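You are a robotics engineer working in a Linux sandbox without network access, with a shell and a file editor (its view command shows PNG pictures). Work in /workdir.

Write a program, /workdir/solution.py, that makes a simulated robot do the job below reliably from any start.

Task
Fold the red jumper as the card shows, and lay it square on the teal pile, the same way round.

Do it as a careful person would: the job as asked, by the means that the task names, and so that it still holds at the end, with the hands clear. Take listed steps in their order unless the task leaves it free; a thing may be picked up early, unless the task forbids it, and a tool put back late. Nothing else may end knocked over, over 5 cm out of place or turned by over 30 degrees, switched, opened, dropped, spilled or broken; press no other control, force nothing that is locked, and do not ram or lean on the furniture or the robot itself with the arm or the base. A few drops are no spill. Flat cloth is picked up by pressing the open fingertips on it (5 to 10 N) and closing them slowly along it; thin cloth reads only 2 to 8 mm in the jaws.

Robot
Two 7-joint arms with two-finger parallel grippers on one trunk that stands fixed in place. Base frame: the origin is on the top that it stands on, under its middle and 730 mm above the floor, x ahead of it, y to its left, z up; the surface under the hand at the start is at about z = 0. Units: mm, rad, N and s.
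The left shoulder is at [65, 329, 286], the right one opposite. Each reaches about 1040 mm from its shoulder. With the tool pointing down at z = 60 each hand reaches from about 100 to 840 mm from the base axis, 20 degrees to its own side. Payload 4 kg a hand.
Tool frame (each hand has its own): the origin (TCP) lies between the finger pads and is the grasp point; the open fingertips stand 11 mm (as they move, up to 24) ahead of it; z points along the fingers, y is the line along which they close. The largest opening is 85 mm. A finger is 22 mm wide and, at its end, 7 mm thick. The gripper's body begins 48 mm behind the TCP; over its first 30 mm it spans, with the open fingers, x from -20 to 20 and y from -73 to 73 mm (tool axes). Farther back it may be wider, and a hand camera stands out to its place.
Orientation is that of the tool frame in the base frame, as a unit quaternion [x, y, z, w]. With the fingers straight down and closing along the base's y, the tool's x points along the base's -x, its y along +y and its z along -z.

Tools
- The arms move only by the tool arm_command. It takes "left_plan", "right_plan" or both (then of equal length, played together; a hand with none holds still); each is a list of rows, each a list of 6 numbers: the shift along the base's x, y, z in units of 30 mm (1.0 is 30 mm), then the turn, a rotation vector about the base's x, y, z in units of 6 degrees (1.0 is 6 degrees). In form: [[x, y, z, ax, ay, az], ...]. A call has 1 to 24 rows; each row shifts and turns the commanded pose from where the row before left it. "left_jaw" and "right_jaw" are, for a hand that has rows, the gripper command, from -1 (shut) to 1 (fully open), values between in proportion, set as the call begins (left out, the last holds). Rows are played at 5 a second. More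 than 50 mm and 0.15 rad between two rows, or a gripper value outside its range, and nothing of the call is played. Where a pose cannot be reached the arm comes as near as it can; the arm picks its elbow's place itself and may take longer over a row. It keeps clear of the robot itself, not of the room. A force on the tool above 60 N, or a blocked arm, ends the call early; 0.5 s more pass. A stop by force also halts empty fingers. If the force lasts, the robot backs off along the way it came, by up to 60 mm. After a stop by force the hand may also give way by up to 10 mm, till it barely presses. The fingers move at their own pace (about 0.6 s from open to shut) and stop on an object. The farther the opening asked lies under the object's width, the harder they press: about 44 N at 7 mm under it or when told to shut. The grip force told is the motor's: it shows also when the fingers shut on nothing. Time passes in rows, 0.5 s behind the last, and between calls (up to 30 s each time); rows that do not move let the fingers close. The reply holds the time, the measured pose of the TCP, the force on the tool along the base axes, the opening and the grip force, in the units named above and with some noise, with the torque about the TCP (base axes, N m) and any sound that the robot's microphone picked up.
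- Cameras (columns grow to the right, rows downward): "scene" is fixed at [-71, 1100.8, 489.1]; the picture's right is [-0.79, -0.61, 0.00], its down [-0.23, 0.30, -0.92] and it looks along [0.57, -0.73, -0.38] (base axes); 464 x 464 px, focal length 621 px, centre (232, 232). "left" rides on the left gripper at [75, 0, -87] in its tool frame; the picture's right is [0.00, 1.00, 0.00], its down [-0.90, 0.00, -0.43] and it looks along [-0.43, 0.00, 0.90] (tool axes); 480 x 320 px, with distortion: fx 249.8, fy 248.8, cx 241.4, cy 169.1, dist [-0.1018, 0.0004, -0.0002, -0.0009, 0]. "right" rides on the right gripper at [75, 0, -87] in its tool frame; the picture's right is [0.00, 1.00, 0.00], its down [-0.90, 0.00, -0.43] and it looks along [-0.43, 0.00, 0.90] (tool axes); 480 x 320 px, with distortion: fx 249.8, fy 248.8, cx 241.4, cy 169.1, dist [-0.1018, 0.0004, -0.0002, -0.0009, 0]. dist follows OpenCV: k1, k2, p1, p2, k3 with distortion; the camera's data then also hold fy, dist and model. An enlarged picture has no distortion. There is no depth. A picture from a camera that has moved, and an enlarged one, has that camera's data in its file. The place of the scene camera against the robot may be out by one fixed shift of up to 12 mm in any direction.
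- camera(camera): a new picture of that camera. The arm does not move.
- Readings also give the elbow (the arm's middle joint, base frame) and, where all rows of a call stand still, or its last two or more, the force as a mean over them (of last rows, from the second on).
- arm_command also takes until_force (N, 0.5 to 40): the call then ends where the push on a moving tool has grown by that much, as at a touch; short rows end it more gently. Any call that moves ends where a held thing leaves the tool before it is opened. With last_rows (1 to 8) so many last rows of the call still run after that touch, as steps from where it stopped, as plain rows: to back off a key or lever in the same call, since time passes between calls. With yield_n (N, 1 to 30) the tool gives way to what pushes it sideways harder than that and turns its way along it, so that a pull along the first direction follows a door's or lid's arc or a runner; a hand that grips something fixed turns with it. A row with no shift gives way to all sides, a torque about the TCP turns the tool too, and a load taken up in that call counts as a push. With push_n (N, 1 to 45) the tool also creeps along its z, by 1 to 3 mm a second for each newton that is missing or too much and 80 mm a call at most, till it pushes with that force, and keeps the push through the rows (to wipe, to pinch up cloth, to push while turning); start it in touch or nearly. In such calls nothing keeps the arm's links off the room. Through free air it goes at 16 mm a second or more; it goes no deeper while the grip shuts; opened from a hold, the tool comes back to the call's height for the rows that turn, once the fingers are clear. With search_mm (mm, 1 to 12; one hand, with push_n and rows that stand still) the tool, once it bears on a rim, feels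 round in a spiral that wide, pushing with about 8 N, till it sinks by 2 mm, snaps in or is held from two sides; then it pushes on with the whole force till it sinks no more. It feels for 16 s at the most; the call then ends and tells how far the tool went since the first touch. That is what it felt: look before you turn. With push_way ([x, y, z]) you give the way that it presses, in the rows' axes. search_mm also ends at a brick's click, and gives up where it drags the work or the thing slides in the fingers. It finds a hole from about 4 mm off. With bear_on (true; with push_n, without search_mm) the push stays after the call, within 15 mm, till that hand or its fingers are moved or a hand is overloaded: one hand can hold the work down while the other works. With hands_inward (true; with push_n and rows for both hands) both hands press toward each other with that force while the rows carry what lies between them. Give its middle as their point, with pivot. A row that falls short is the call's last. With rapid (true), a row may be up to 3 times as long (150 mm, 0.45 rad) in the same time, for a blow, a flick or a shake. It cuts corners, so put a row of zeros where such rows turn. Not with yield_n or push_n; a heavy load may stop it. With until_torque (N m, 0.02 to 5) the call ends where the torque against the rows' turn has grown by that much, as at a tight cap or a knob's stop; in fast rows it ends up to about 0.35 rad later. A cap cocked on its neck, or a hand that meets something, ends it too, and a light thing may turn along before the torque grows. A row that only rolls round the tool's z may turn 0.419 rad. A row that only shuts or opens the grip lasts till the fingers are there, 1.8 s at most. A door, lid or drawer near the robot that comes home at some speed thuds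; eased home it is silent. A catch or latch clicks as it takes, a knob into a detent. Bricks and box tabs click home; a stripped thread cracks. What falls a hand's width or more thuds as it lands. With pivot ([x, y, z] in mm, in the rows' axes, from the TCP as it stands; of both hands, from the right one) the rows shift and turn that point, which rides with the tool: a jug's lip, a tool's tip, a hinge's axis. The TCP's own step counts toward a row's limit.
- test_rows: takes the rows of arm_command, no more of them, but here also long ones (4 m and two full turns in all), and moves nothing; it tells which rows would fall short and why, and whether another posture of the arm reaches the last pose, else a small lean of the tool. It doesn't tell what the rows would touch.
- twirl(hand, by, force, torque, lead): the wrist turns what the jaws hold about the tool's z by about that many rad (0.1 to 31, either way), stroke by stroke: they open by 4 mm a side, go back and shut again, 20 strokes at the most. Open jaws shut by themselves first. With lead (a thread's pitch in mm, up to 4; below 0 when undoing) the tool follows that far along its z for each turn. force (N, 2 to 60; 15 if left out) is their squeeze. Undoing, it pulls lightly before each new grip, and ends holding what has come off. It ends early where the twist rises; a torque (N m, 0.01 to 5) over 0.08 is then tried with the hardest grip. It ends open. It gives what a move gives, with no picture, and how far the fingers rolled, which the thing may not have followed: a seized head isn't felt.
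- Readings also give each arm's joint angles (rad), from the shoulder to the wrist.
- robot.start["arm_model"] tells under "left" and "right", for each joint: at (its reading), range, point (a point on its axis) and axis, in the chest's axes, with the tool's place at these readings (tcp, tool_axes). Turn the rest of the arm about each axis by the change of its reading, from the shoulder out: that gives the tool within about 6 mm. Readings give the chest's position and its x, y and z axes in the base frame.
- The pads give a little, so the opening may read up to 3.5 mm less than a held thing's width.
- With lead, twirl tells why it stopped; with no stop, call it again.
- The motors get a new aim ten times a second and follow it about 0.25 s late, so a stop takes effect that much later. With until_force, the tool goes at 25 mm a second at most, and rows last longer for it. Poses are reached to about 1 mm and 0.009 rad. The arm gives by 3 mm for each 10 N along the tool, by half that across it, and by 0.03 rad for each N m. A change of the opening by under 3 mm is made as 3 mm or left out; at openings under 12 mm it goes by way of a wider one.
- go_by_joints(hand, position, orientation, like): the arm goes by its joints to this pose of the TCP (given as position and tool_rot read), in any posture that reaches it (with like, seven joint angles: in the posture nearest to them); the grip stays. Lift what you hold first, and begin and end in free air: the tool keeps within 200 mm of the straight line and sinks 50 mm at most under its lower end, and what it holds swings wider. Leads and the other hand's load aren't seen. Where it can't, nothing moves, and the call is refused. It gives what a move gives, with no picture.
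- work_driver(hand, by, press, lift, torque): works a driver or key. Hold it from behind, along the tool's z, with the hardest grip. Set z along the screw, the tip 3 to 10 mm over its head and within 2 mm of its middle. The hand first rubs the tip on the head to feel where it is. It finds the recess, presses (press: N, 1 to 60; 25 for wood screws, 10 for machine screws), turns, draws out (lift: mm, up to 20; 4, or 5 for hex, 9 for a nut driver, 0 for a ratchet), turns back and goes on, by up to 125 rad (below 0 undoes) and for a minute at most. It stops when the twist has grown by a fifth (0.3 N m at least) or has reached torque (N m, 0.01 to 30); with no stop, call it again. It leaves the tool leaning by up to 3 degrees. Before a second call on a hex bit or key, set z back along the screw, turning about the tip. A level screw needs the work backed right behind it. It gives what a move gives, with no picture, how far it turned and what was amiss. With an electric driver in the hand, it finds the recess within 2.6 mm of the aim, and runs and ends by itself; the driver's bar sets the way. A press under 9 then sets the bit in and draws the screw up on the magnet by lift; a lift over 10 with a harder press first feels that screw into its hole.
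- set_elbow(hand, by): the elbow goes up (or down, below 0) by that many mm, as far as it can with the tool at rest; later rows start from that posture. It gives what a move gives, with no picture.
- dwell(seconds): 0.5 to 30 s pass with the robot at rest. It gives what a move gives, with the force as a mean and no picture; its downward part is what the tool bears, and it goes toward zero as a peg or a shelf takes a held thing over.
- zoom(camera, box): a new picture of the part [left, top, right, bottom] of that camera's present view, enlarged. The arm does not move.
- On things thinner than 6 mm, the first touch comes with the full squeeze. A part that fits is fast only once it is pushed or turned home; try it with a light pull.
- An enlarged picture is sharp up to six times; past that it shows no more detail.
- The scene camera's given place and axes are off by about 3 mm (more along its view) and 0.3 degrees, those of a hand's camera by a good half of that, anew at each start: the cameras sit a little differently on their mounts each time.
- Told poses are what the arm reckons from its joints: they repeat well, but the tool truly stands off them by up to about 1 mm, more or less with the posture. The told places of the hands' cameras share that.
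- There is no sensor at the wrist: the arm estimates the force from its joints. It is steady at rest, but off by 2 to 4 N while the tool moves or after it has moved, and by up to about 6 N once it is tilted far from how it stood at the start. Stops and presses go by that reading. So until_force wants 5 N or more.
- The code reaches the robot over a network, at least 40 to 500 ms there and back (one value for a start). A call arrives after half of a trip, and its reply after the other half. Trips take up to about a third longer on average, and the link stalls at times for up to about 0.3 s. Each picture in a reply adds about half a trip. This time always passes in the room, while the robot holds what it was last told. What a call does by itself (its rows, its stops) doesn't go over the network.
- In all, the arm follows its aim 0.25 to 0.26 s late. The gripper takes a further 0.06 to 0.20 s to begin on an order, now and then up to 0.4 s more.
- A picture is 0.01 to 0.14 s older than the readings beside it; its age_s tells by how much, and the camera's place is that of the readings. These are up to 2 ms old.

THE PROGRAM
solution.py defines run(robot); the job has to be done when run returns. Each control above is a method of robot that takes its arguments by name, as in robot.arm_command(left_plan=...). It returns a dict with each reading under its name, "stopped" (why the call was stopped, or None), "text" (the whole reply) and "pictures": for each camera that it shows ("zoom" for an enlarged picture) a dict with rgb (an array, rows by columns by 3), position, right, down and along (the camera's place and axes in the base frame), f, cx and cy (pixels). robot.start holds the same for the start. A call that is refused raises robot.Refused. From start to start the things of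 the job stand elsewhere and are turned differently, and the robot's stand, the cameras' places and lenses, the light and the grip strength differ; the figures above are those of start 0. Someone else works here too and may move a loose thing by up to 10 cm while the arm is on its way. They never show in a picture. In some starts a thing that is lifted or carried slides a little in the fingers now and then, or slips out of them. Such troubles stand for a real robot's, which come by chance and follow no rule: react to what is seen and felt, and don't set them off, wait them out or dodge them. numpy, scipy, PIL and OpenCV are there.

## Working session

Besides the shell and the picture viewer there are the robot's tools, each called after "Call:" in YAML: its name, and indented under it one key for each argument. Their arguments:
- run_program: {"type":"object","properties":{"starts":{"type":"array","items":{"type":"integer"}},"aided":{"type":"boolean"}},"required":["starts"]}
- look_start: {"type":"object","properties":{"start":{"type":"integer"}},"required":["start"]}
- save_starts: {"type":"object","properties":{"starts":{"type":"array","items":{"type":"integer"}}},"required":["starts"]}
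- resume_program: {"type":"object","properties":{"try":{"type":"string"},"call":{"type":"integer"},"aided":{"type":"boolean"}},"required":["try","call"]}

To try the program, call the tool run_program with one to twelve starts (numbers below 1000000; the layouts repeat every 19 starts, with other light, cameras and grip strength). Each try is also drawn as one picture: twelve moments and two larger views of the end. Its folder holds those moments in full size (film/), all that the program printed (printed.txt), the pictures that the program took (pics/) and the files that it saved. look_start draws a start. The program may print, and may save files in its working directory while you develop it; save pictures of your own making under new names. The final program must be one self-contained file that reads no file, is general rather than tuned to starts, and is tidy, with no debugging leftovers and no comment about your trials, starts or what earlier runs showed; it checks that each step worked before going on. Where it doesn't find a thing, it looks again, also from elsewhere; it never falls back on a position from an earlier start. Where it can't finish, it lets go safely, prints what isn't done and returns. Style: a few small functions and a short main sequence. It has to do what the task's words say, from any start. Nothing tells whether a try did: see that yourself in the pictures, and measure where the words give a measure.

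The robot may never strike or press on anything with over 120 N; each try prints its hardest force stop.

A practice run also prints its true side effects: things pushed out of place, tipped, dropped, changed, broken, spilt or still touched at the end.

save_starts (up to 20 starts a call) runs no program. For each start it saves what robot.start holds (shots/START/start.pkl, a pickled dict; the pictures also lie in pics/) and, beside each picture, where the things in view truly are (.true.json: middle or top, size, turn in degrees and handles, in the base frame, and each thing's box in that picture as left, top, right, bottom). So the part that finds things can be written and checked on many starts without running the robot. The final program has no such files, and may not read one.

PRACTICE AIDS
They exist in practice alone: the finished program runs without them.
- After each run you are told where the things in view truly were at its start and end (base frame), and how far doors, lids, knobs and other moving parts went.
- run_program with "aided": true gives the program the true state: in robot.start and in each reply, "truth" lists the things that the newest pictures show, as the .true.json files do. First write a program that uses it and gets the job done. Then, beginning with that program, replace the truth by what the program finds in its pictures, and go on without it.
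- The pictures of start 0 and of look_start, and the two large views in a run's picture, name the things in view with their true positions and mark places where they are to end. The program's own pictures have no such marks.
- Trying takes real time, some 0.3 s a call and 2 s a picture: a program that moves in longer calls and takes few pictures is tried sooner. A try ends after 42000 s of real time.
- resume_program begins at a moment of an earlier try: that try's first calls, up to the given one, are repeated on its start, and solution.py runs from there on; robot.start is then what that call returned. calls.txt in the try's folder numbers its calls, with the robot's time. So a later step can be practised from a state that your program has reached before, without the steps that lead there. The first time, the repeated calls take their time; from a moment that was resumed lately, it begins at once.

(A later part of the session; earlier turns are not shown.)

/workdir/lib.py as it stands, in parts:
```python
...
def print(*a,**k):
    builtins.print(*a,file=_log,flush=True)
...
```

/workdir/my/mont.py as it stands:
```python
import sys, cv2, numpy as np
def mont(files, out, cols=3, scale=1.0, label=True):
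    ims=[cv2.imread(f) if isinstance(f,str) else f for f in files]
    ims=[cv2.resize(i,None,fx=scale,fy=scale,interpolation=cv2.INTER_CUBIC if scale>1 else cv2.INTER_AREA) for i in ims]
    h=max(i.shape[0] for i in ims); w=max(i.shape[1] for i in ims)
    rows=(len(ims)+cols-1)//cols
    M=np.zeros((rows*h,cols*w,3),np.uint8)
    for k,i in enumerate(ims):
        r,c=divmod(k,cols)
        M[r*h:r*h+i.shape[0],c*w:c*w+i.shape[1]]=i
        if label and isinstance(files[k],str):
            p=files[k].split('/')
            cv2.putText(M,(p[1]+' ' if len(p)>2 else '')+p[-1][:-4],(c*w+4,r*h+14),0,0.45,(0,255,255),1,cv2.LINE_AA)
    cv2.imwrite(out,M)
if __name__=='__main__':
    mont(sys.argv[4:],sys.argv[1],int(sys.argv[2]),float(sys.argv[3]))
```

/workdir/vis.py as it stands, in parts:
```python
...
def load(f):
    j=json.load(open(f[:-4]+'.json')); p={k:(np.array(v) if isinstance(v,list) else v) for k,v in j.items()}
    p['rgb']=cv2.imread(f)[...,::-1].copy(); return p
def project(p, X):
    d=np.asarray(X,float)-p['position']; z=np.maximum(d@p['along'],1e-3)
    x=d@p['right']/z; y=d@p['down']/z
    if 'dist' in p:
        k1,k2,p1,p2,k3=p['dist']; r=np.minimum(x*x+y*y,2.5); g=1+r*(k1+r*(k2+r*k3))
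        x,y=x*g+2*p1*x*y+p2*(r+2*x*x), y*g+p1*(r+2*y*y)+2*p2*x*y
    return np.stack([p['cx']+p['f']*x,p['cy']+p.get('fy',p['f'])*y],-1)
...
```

View /workdir/my/m.png

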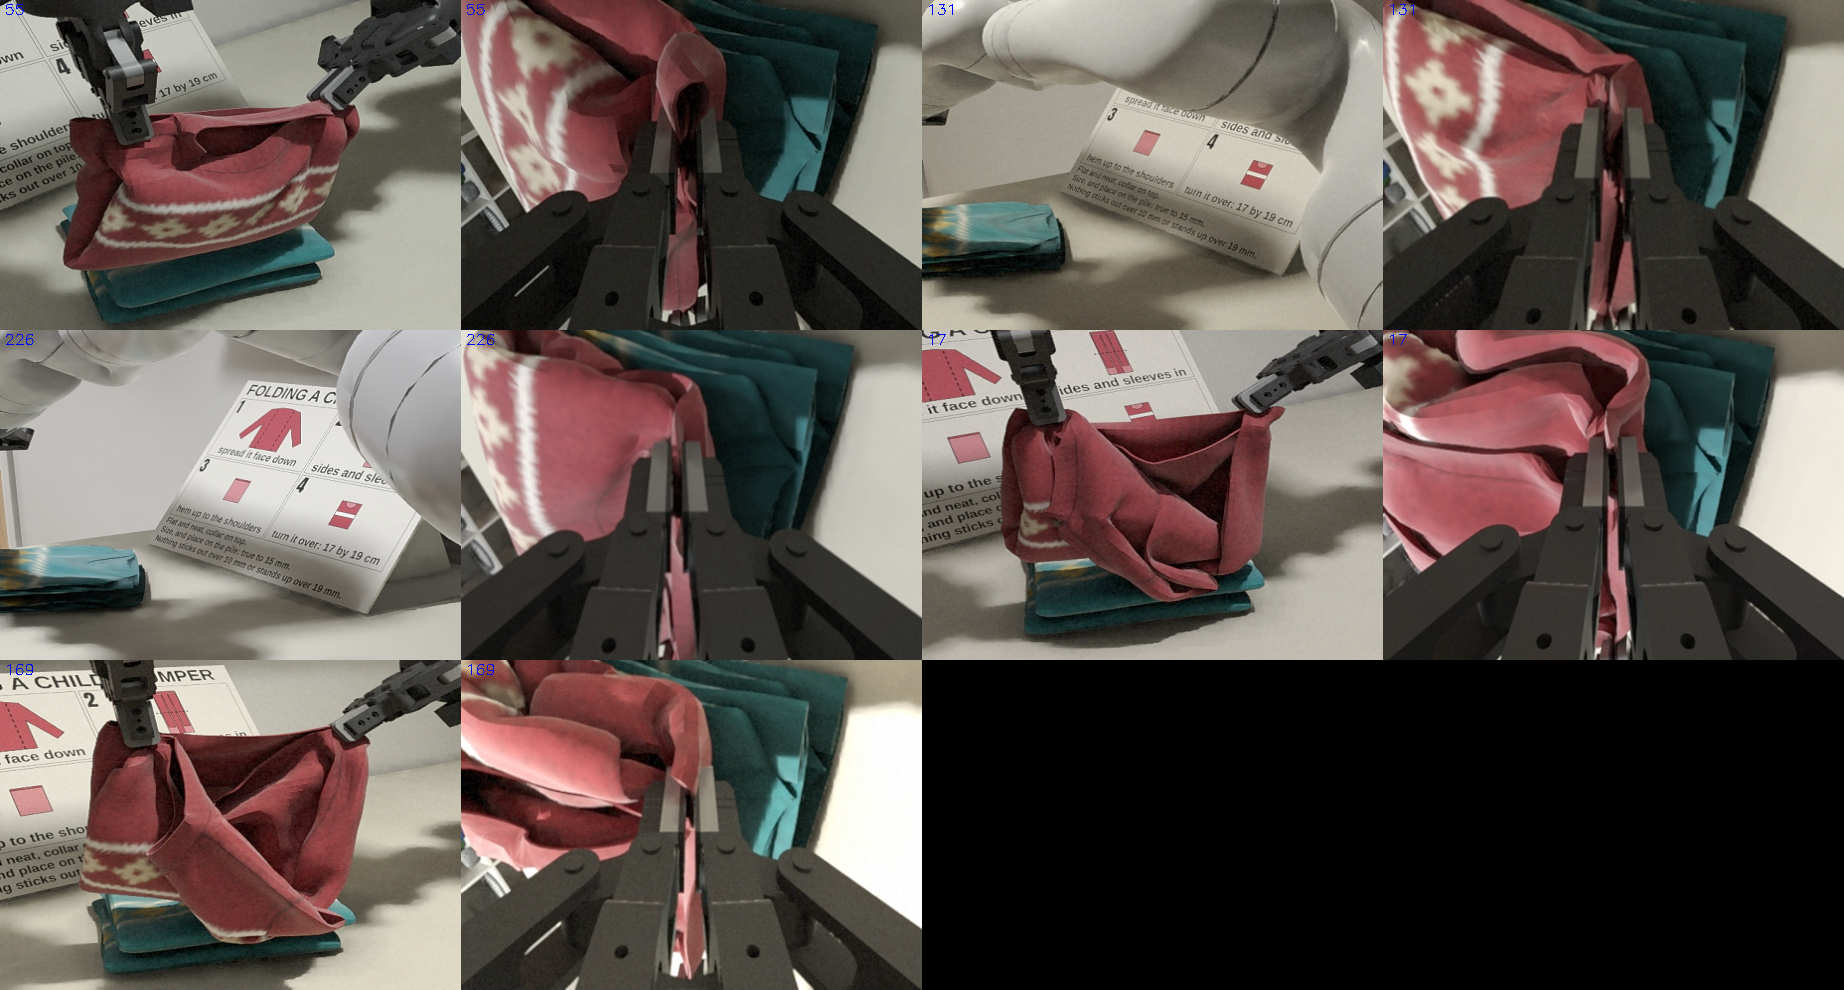

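```bash
cd /workdir; python3 - <<'E'
import json,glob
for s in range(19):
    seen={}
    for f in sorted(glob.glob(f'shots/{s}/**/*.true.json',recursive=True)):
        j=json.load(open(f)); j=j if isinstance(j,list) else j.get('things',j)
        for t in j: seen.setdefault(t['name'],t)
    print(s,[(n,[round(x) for x in (t.get('centre') or t.get('top') or t.get('middle'))],t.get('yaw_deg',t.get('turn_deg'))) for n,t in seen.items()])
print(seen)
E
python3 my/mont.py my/m.png 5 0.8 $(for s in 0 1 2 3 4 5 6 7 8 9 10 11 12 13 14 15 16 17 18; do ls shots/$s/pics/*scene.png; done)
```

```text
0 [('red jumper', [374, 121, 24], None)]
1 [('red jumper', [493, 283, 24], None), ('folded teal jumper', [336, 649, 38], None), ('folding card', [610, 670, 133], None)]
2 [('red jumper', [384, -31, 24], None), ('folding card', [554, 309, 133], None), ('folded teal jumper', [273, 418, 38], None)]
3 [('red jumper', [531, 22, 24], None), ('folding card', [605, 410, 133], None), ('folded teal jumper', [326, 434, 38], None)]
4 [('red jumper', [293, 299, 24], None)]
5 [('red jumper', [423, -104, 24], None), ('folding card', [557, 318, 133], None), ('folded teal jumper', [288, 343, 38], None)]
6 [('red jumper', [479, -91, 24], None), ('folded teal jumper', [331, 268, 38], None), ('folding card', [614, 325, 133], None)]
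7 [('red jumper', [355, 73, 24], None), ('folding card', [459, 474, 133], None), ('folded teal jumper', [186, 491, 38], None), ('crank wheel', [430, 235, 654], None), ('collar stand', [460, 62, 641], None), ('loom project board', [340, 255, -197], None)]
8 [('red jumper', [486, -28, 24], None)]
9 [('red jumper', [459, 272, 24], None), ('folded teal jumper', [330, 678, 38], None), ('folding card', [610, 702, 133], None)]
10 [('red jumper', [417, 257, 24], None)]
11 [('red jumper', [429, -15, 24], None), ('folded teal jumper', [336, 388, 38], None), ('folding card', [607, 362, 133], None)]
12 [('red jumper', [394, -89, 24], None), ('folding card', [555, 346, 133], None), ('folded teal jumper', [272, 388, 38], None)]
13 [('red jumper', [481, 312, 24], None), ('folding card', [606, 684, 133], None), ('folded teal jumper', [328, 644, 38], None)]
14 [('red jumper', [441, 191, 24], None), ('folded teal jumper', [278, 641, 38], None), ('folding card', [561, 670, 133], None)]
15 [('red jumper', [530, -53, 24], None), ('folded teal jumper', [320, 398, 38], None), ('folding card', [606, 446, 133], None)]
16 [('red jumper', [496, 22, 24], None), ('folding card', [604, 428, 133], None), ('folded teal jumper', [323, 444, 38], None)]
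17 [('red jumper', [502, 233, 24], None), ('folding card', [610, 620, 133], None), ('folded teal jumper', [329, 684, 38], None)]
18 [('red jumper', [409, 68, 24], None), ('folded teal jumper', [285, 397, 38], None), ('folding card', [563, 459, 133], None)]
{'red jumper': {'name': 'red jumper', 'centre': [409.0, 68.0, 24.0], 'corners': [[304.0, 24.0, 2.0], [472.0, -41.0, 2.0], [489.0, 105.0, 2.0], [374.0, 143.0, 13.0]], 'top_z': 88.0, 'own_corners': [[436.0, 162.0, 5.0], [484.0, -30.0, 3.0], [427.0, 22.0, 9.0], [355.0, 71.0, 3.0]], 'lies_open': 0.2, 'neck': [478.0, 82.0, 1.0], 'box': [81, 46, 196, 165]}, 'folded teal jumper': {'name': 'folded teal jumper', 'centre': [285.0, 397.0, 38.0], 'size': [184.0, 183.0, 26.0], 'yaw': -97.0, 'tilt': 0, 'foot_top_z': [26.0, 51.0], 'box': [272, -38, 426, 103]}, 'folding card': {'name': 'folding card', 'centre': [563.0, 459.0, 133.0], 'size': [420.0, 193.0, 265.0], 'yaw': -89.0, 'tilt': 0, 'foot_top_z': [0.0, 265.0], 'box': [241, 142, 516, 341]}}
```

View /workdir/my/m.png

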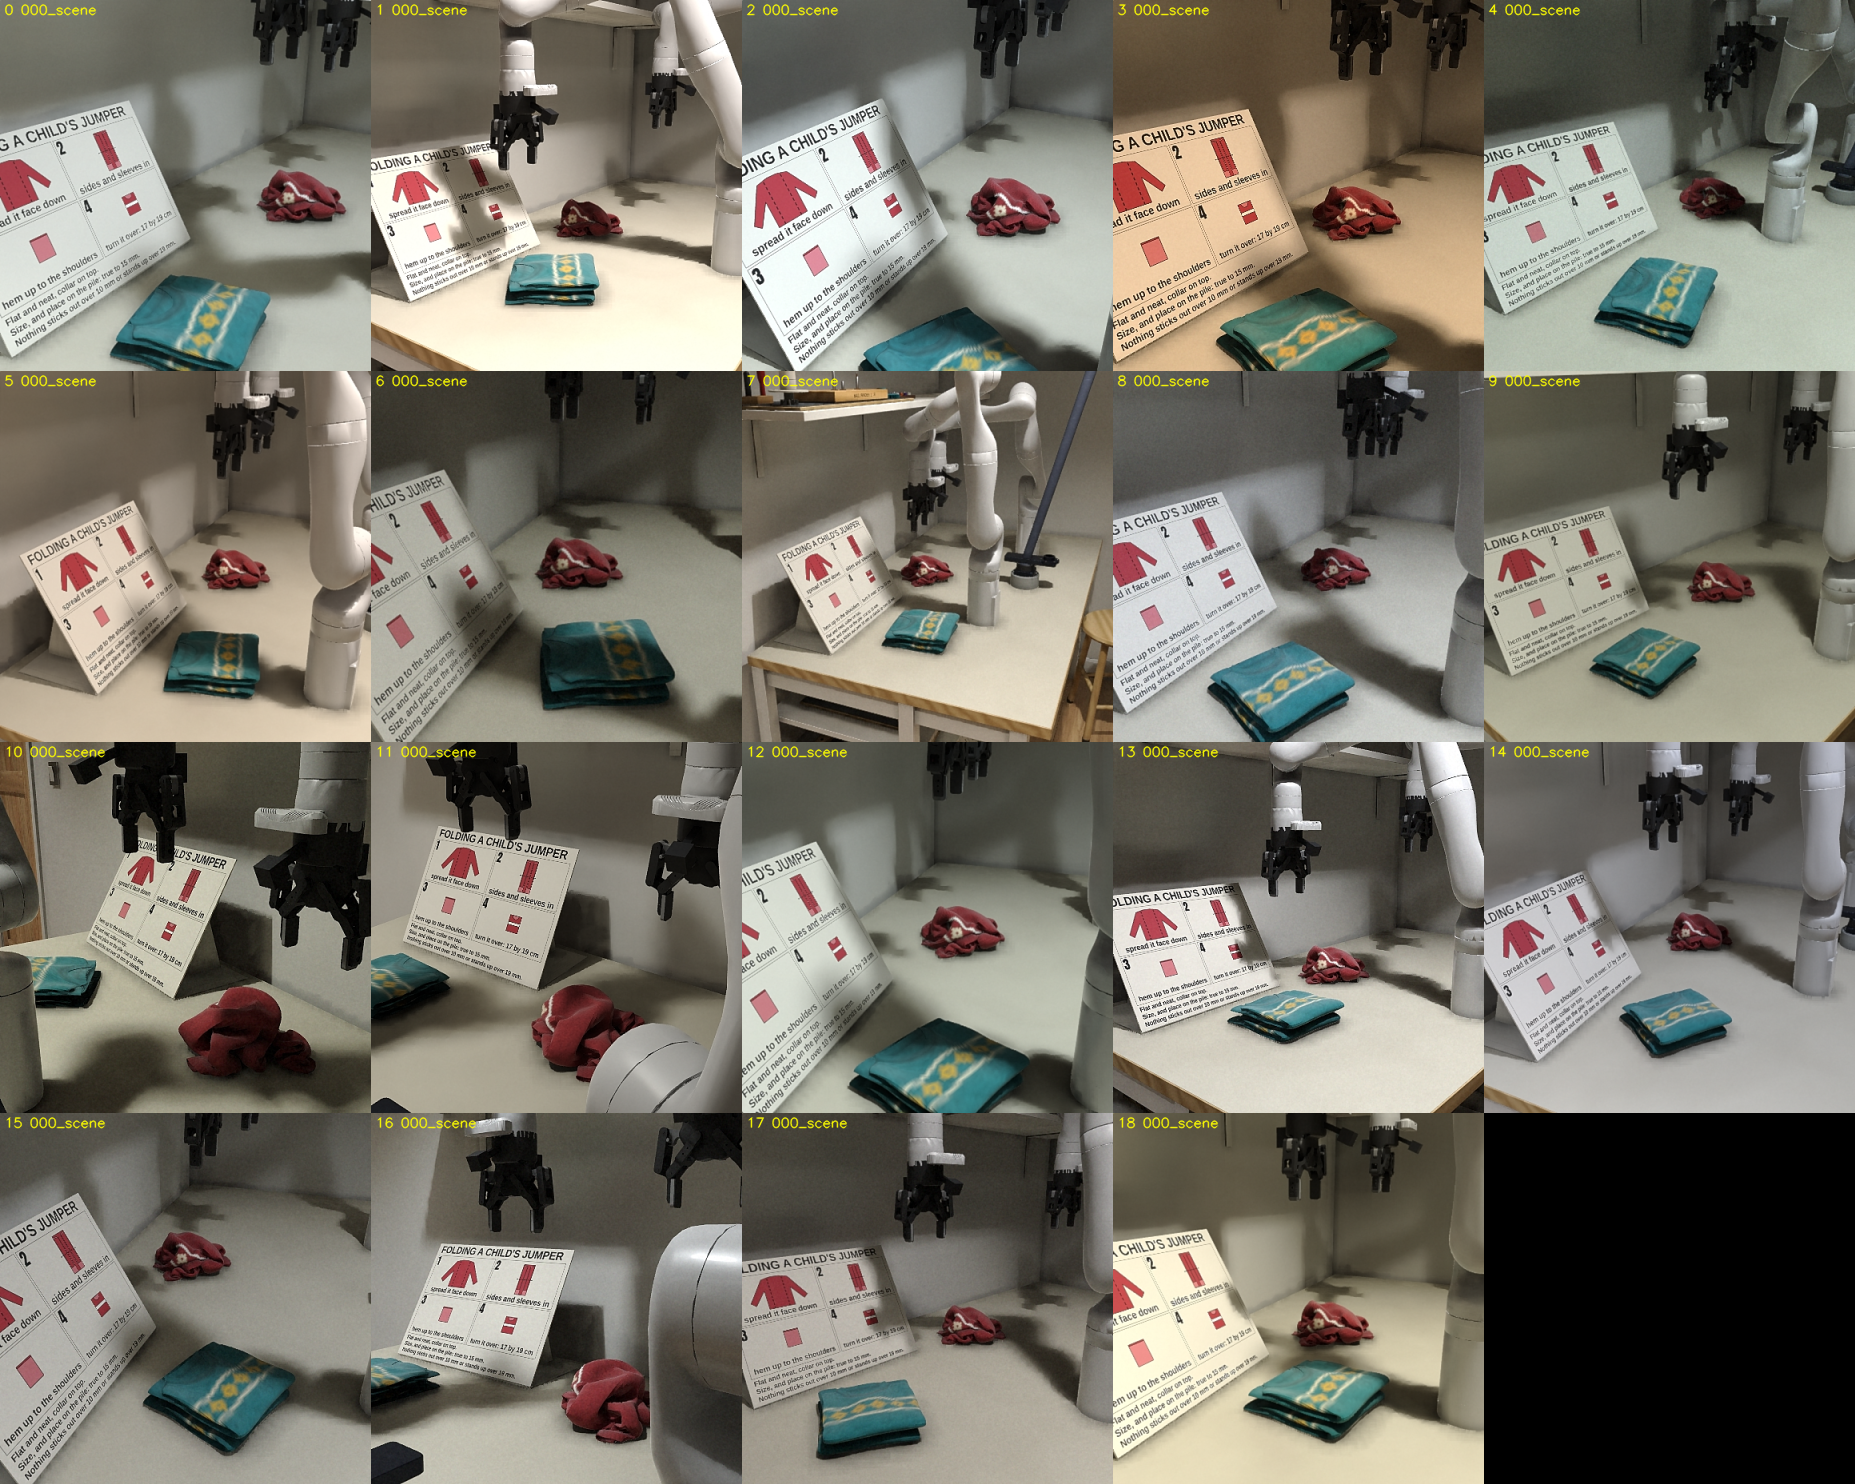

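```bash
cd /workdir; python3 - <<'E'
import pickle,numpy as np
np.set_printoptions(suppress=True,precision=3)
s=pickle.load(open('shots/17/start.pkl','rb'))
print(s.keys()); print(s['arm_model'])
for k in range(19):
    s=pickle.load(open(f'shots/{k}/start.pkl','rb'))
    print(k,s['chest position'],s['left_position'],s['right_position'],s['left_joint angles'],s['right_joint angles'],s['left_elbow'],s['right_elbow'])
E
```

```text
dict_keys(['stopped', 'text', 'time_s', 'left_position', 'left_tool_rot', 'left_wrist_force', 'left_ft_torque', 'left_width', 'left_grasp_force', 'left_joint angles', 'left_elbow', 'right_position', 'right_tool_rot', 'right_wrist_force', 'right_ft_torque', 'right_width', 'right_grasp_force', 'right_joint angles', 'right_elbow', 'chest position', 'chest axes', 'pictures', 'arm_model'])
{'left': {'at': [0.34592, 0.23353, 0.89692, 1.63625, -0.18692, 1.36014, -2.56371], 'range': [[-3.05433, 3.05433], [-2.19911, 2.19911], [-3.05433, 3.05433], [0.03491, 2.53073], [-3.05433, 3.05433], [-2.04204, 2.04204], [-3.05433, 3.05433]], 'point': [[60.0, 330.0, -128.3], [61.8, 335.1, 0.0], [109.8, 324.5, 204.7], [158.8, 302.7, 408.2], [332.9, 408.4, 363.8], [419.9, 464.8, 341.7], [420.3, 464.6, 174.3]], 'axis': [[0.0, 0.0, -1.0], [0.339, 0.9408, 0.0], [0.2177, -0.0785, 0.9729], [-0.5036, 0.8448, 0.1808], [0.82, 0.5333, -0.2078], [-0.5454, 0.8382, -0.001], [0.0017, -0.0001, -1.0]], 'slides': [False, False, False, False, False, False, False], 'tcp': [420.5, 464.6, 32.2], 'tool_axes': [[-1.0, 0.001, -0.0017], [0.001, 1.0, -0.0001], [0.0017, -0.0001, -1.0]]}, 'right': {'at': [0.6723, 0.3091, -0.11729, 1.46747, 0.03613, 1.36712, 2.35166], 'range': [[-3.05433, 3.05433], [-2.19911, 2.19911], [-3.05433, 3.05433], [0.03491, 2.53073], [-3.05433, 3.05433], [-2.04204, 2.04204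], [-3.05433, 3.05433]], 'point': [[60.0, -330.0, -128.3], [63.3, -334.2, 0.0], [117.4, -299.3, 200.4], [163.0, -255.0, 401.1], [301.9, -105.2, 359.2], [374.7, -31.3, 337.7], [374.6, -31.2, 170.3]], 'axis': [[0.0, 0.0, 1.0], [-0.6228, 0.7824, 0.0], [-0.238, -0.1895, -0.9526], [-0.7058, 0.7076, 0.0356], [-0.6883, -0.6967, 0.2022], [-0.7114, 0.7028, 0.0002], [0.0001, -0.0001, 1.0]], 'slides': [False, False, False, False, False, False, False], 'tcp': [374.5, -31.2, 28.2], 'tool_axes': [[-1.0, -0.0015, 0.0001], [-0.0015, 1.0, 0.0001], [-0.0001, 0.0001, -1.0]]}}
0 [-0.1, 0.1, 285.7] [343.0, 305.9, 365.2] [374.1, -40.0, 304.0] [1.84, -0.534, 1.093, 1.761, 0.471, 1.639, 2.365] [0.656, 0.3, -0.117, 1.513, 0.035, 1.332, 2.365] [123.9, 530.0, 651.0] [160.9, -258.8, 688.0]
1 [0.0, 0.1, 285.9] [432.4, 643.4, 255.6] [375.1, 37.0, 291.8] [-0.599, 0.461, 0.161, 1.428, -0.075, 1.258, -2.377] [0.908, 0.431, 0.075, 1.354, -0.031, 1.356, 2.309] [212.0, 441.0, 662.1] [173.0, -195.0, 668.2]
2 [0.0, -0.0, 285.7] [356.0, 122.1, 362.5] [395.8, -233.7, 365.6] [0.325, 0.131, -0.332, 1.546, 0.044, 1.47, 2.485] [-0.759, 0.34, -1.412, 1.553, 0.337, 1.532, 2.487] [111.9, 319.1, 703.3] [150.1, -429.9, 685.1]
3 [0.2, 0.2, 285.8] [425.6, 174.3, 353.0] [429.2, -165.5, 339.2] [-0.073, 0.258, -0.627, 1.464, 0.15, 1.468, 2.588] [-0.15, 0.311, -0.782, 1.478, 0.218, 1.442, 2.506] [163.0, 344.0, 694.2] [182.1, -356.1, 688.2]
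4 [-0.1, 0.1, 285.6] [231.3, 296.6, 354.1] [460.0, 6.3, 235.4] [0.93, -0.408, 0.422, 1.981, 0.161, 1.538, 2.597] [1.295, 0.782, 1.196, 1.354, -0.719, 1.471, 2.998] [-34.1, 465.0, 672.9] [151.0, -42.9, 579.9]
5 [-0.2, 0.1, 285.9] [361.6, 103.9, 365.4] [393.4, -239.4, 363.8] [0.346, 0.171, -0.361, 1.494, 0.061, 1.487, 2.435] [2.236, -0.508, 1.386, 1.623, 0.499, 1.613, 2.286] [127.8, 312.2, 700.9] [191.0, -479.7, 657.0]
6 [0.1, 0.0, 285.8] [455.9, 60.1, 365.4] [365.9, -279.6, 337.4] [0.401, 0.426, -0.33, 1.152, 0.134, 1.583, 2.438] [1.998, -0.522, 1.25, 1.785, 0.494, 1.539, 2.328] [220.0, 268.0, 670.1] [153.9, -511.9, 654.0]
7 [-0.2, 0.1, 285.7] [325.0, 190.0, 235.3] [368.3, -76.3, 235.1] [-0.03, 0.098, -0.553, 2.023, 0.061, 1.035, 2.588] [-1.637, -0.627, -1.756, 1.731, 2.506, -1.332, 0.012] [98.0, 336.9, 704.9] [64.0, -78.0, 623.2]
8 [-0.1, -0.1, 285.9] [357.9, 116.0, 365.1] [411.4, -205.4, 329.1] [0.302, 0.147, -0.375, 1.522, 0.054, 1.482, 2.463] [-0.557, 0.38, -1.257, 1.592, 0.365, 1.435, 2.412] [117.9, 317.9, 702.2] [183.1, -417.9, 679.1]
9 [-0.2, 0.0, 285.8] [366.0, 508.7, 364.4] [376.3, 7.9, 364.9] [-0.112, 0.096, 0.475, 1.581, -0.044, 1.475, -2.553] [0.857, 0.358, 0.066, 1.23, -0.023, 1.553, 2.347] [102.0, 341.1, 704.1] [161.1, -221.8, 679.9]
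10 [0.0, 0.0, 285.8] [256.2, 275.5, 335.1] [369.0, 72.7, 235.2] [1.166, -0.36, 0.585, 1.997, 0.197, 1.452, 2.506] [0.949, 0.525, 0.059, 1.388, -0.031, 1.23, 2.253] [9.1, 466.0, 681.0] [187.1, -162.0, 649.8]
11 [-0.0, -0.0, 285.8] [359.4, 111.6, 365.6] [411.1, -206.3, 277.6] [0.284, 0.159, -0.41, 1.511, 0.063, 1.484, 2.445] [-0.456, 0.351, -1.058, 1.724, 0.319, 1.253, 2.466] [122.9, 318.0, 702.0] [180.9, -398.9, 682.9]
12 [-0.0, -0.2, 285.8] [359.7, 110.9, 365.3] [397.7, -232.1, 365.7] [0.304, 0.161, -0.391, 1.51, 0.061, 1.485, 2.447] [-0.745, 0.34, -1.398, 1.548, 0.335, 1.532, 2.485] [123.0, 316.0, 701.9] [152.0, -429.0, 684.9]
13 [-0.1, 0.1, 285.4] [452.9, 512.2, 262.2] [374.3, 33.7, 351.8] [-0.093, 0.353, 0.478, 1.607, -0.169, 1.223, -2.538] [0.848, 0.408, -0.01, 1.197, 0.003, 1.538, 2.283] [206.9, 350.0, 680.0] [174.1, -208.1, 671.9]
14 [0.0, -0.1, 285.9] [382.8, 496.3, 365.5] [376.2, 10.0, 311.9] [-0.073, 0.12, 0.469, 1.552, -0.054, 1.485, -2.597] [0.829, 0.375, 0.016, 1.375, -0.005, 1.389, 2.33] [113.0, 339.8, 703.0] [168.2, -220.1, 677.1]
15 [-0.2, 0.0, 285.9] [428.9, 167.2, 335.3] [419.7, -188.3, 332.0] [-0.082, 0.288, -0.668, 1.494, 0.178, 1.422, 2.546] [-0.278, 0.281, -0.855, 1.552, 0.213, 1.407, 2.548] [175.0, 346.1, 690.1] [165.9, -368.1, 690.9]
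16 [-0.1, 0.1, 285.8] [425.7, 173.1, 319.5] [431.8, -159.0, 358.3] [0.042, 0.253, -0.468, 1.555, 0.115, 1.363, 2.62] [-0.119, 0.314, -0.77, 1.41, 0.216, 1.503, 2.501] [163.0, 332.0, 693.9] [184.1, -352.1, 686.9]
17 [-0.1, -0.1, 285.7] [420.5, 464.7, 318.0] [374.6, -31.3, 314.0] [0.346, 0.234, 0.897, 1.637, -0.187, 1.36, -2.564] [0.672, 0.309, -0.117, 1.468, 0.037, 1.367, 2.351] [158.9, 303.0, 693.8] [162.9, -254.9, 687.1]
18 [0.0, -0.0, 285.8] [388.4, 246.1, 341.2] [349.5, -138.4, 351.6] [0.045, 0.079, -0.218, 1.669, 0.017, 1.398, 2.873] [0.162, 0.108, -0.469, 1.613, 0.051, 1.431, 2.503] [92.0, 334.0, 705.1] [102.9, -329.0, 703.8]
```

```bash
cd /workdir; python3 - <<'E'
import pickle,numpy as np,cv2,sys
sys.path.insert(0,'my')
from vis import *; from mont import mont
C={1:(610,670),3:(605,410),5:(557,318),11:(607,362),13:(606,684),16:(604,428),17:(610,620),18:(563,459),7:(459,474)}
ims=[]
for k,(cx,cy) in C.items():
    p=pickle.load(open(f'shots/{k}/start.pkl','rb'))['pictures']['scene']
    p={a:(np.array(b) if isinstance(b,list) else b) for a,b in p.items()}
    z=np.arange(290,-20,-1.); y=np.arange(240,-240,-1.); Z,Y=np.meshgrid(z,y,indexing='ij')
    uv=project(p,np.dstack([cx-76+Z*0.5,cy+Y,Z])).astype(np.float32)
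    im=cv2.remap(p['rgb'],uv[...,0],uv[...,1],cv2.INTER_CUBIC)[...,::-1].copy()
    for a in range(0,290,50):
        for b in range(-200,201,50): cv2.drawMarker(im,(240-b,290-a),(255,0,0),cv2.MARKER_CROSS,5)
    cv2.putText(im,str(k),(4,14),0,0.5,(255,0,0),1); ims.append(im)
mont(ims,'my/m.png',3)
E
```

```text
(no output)
```

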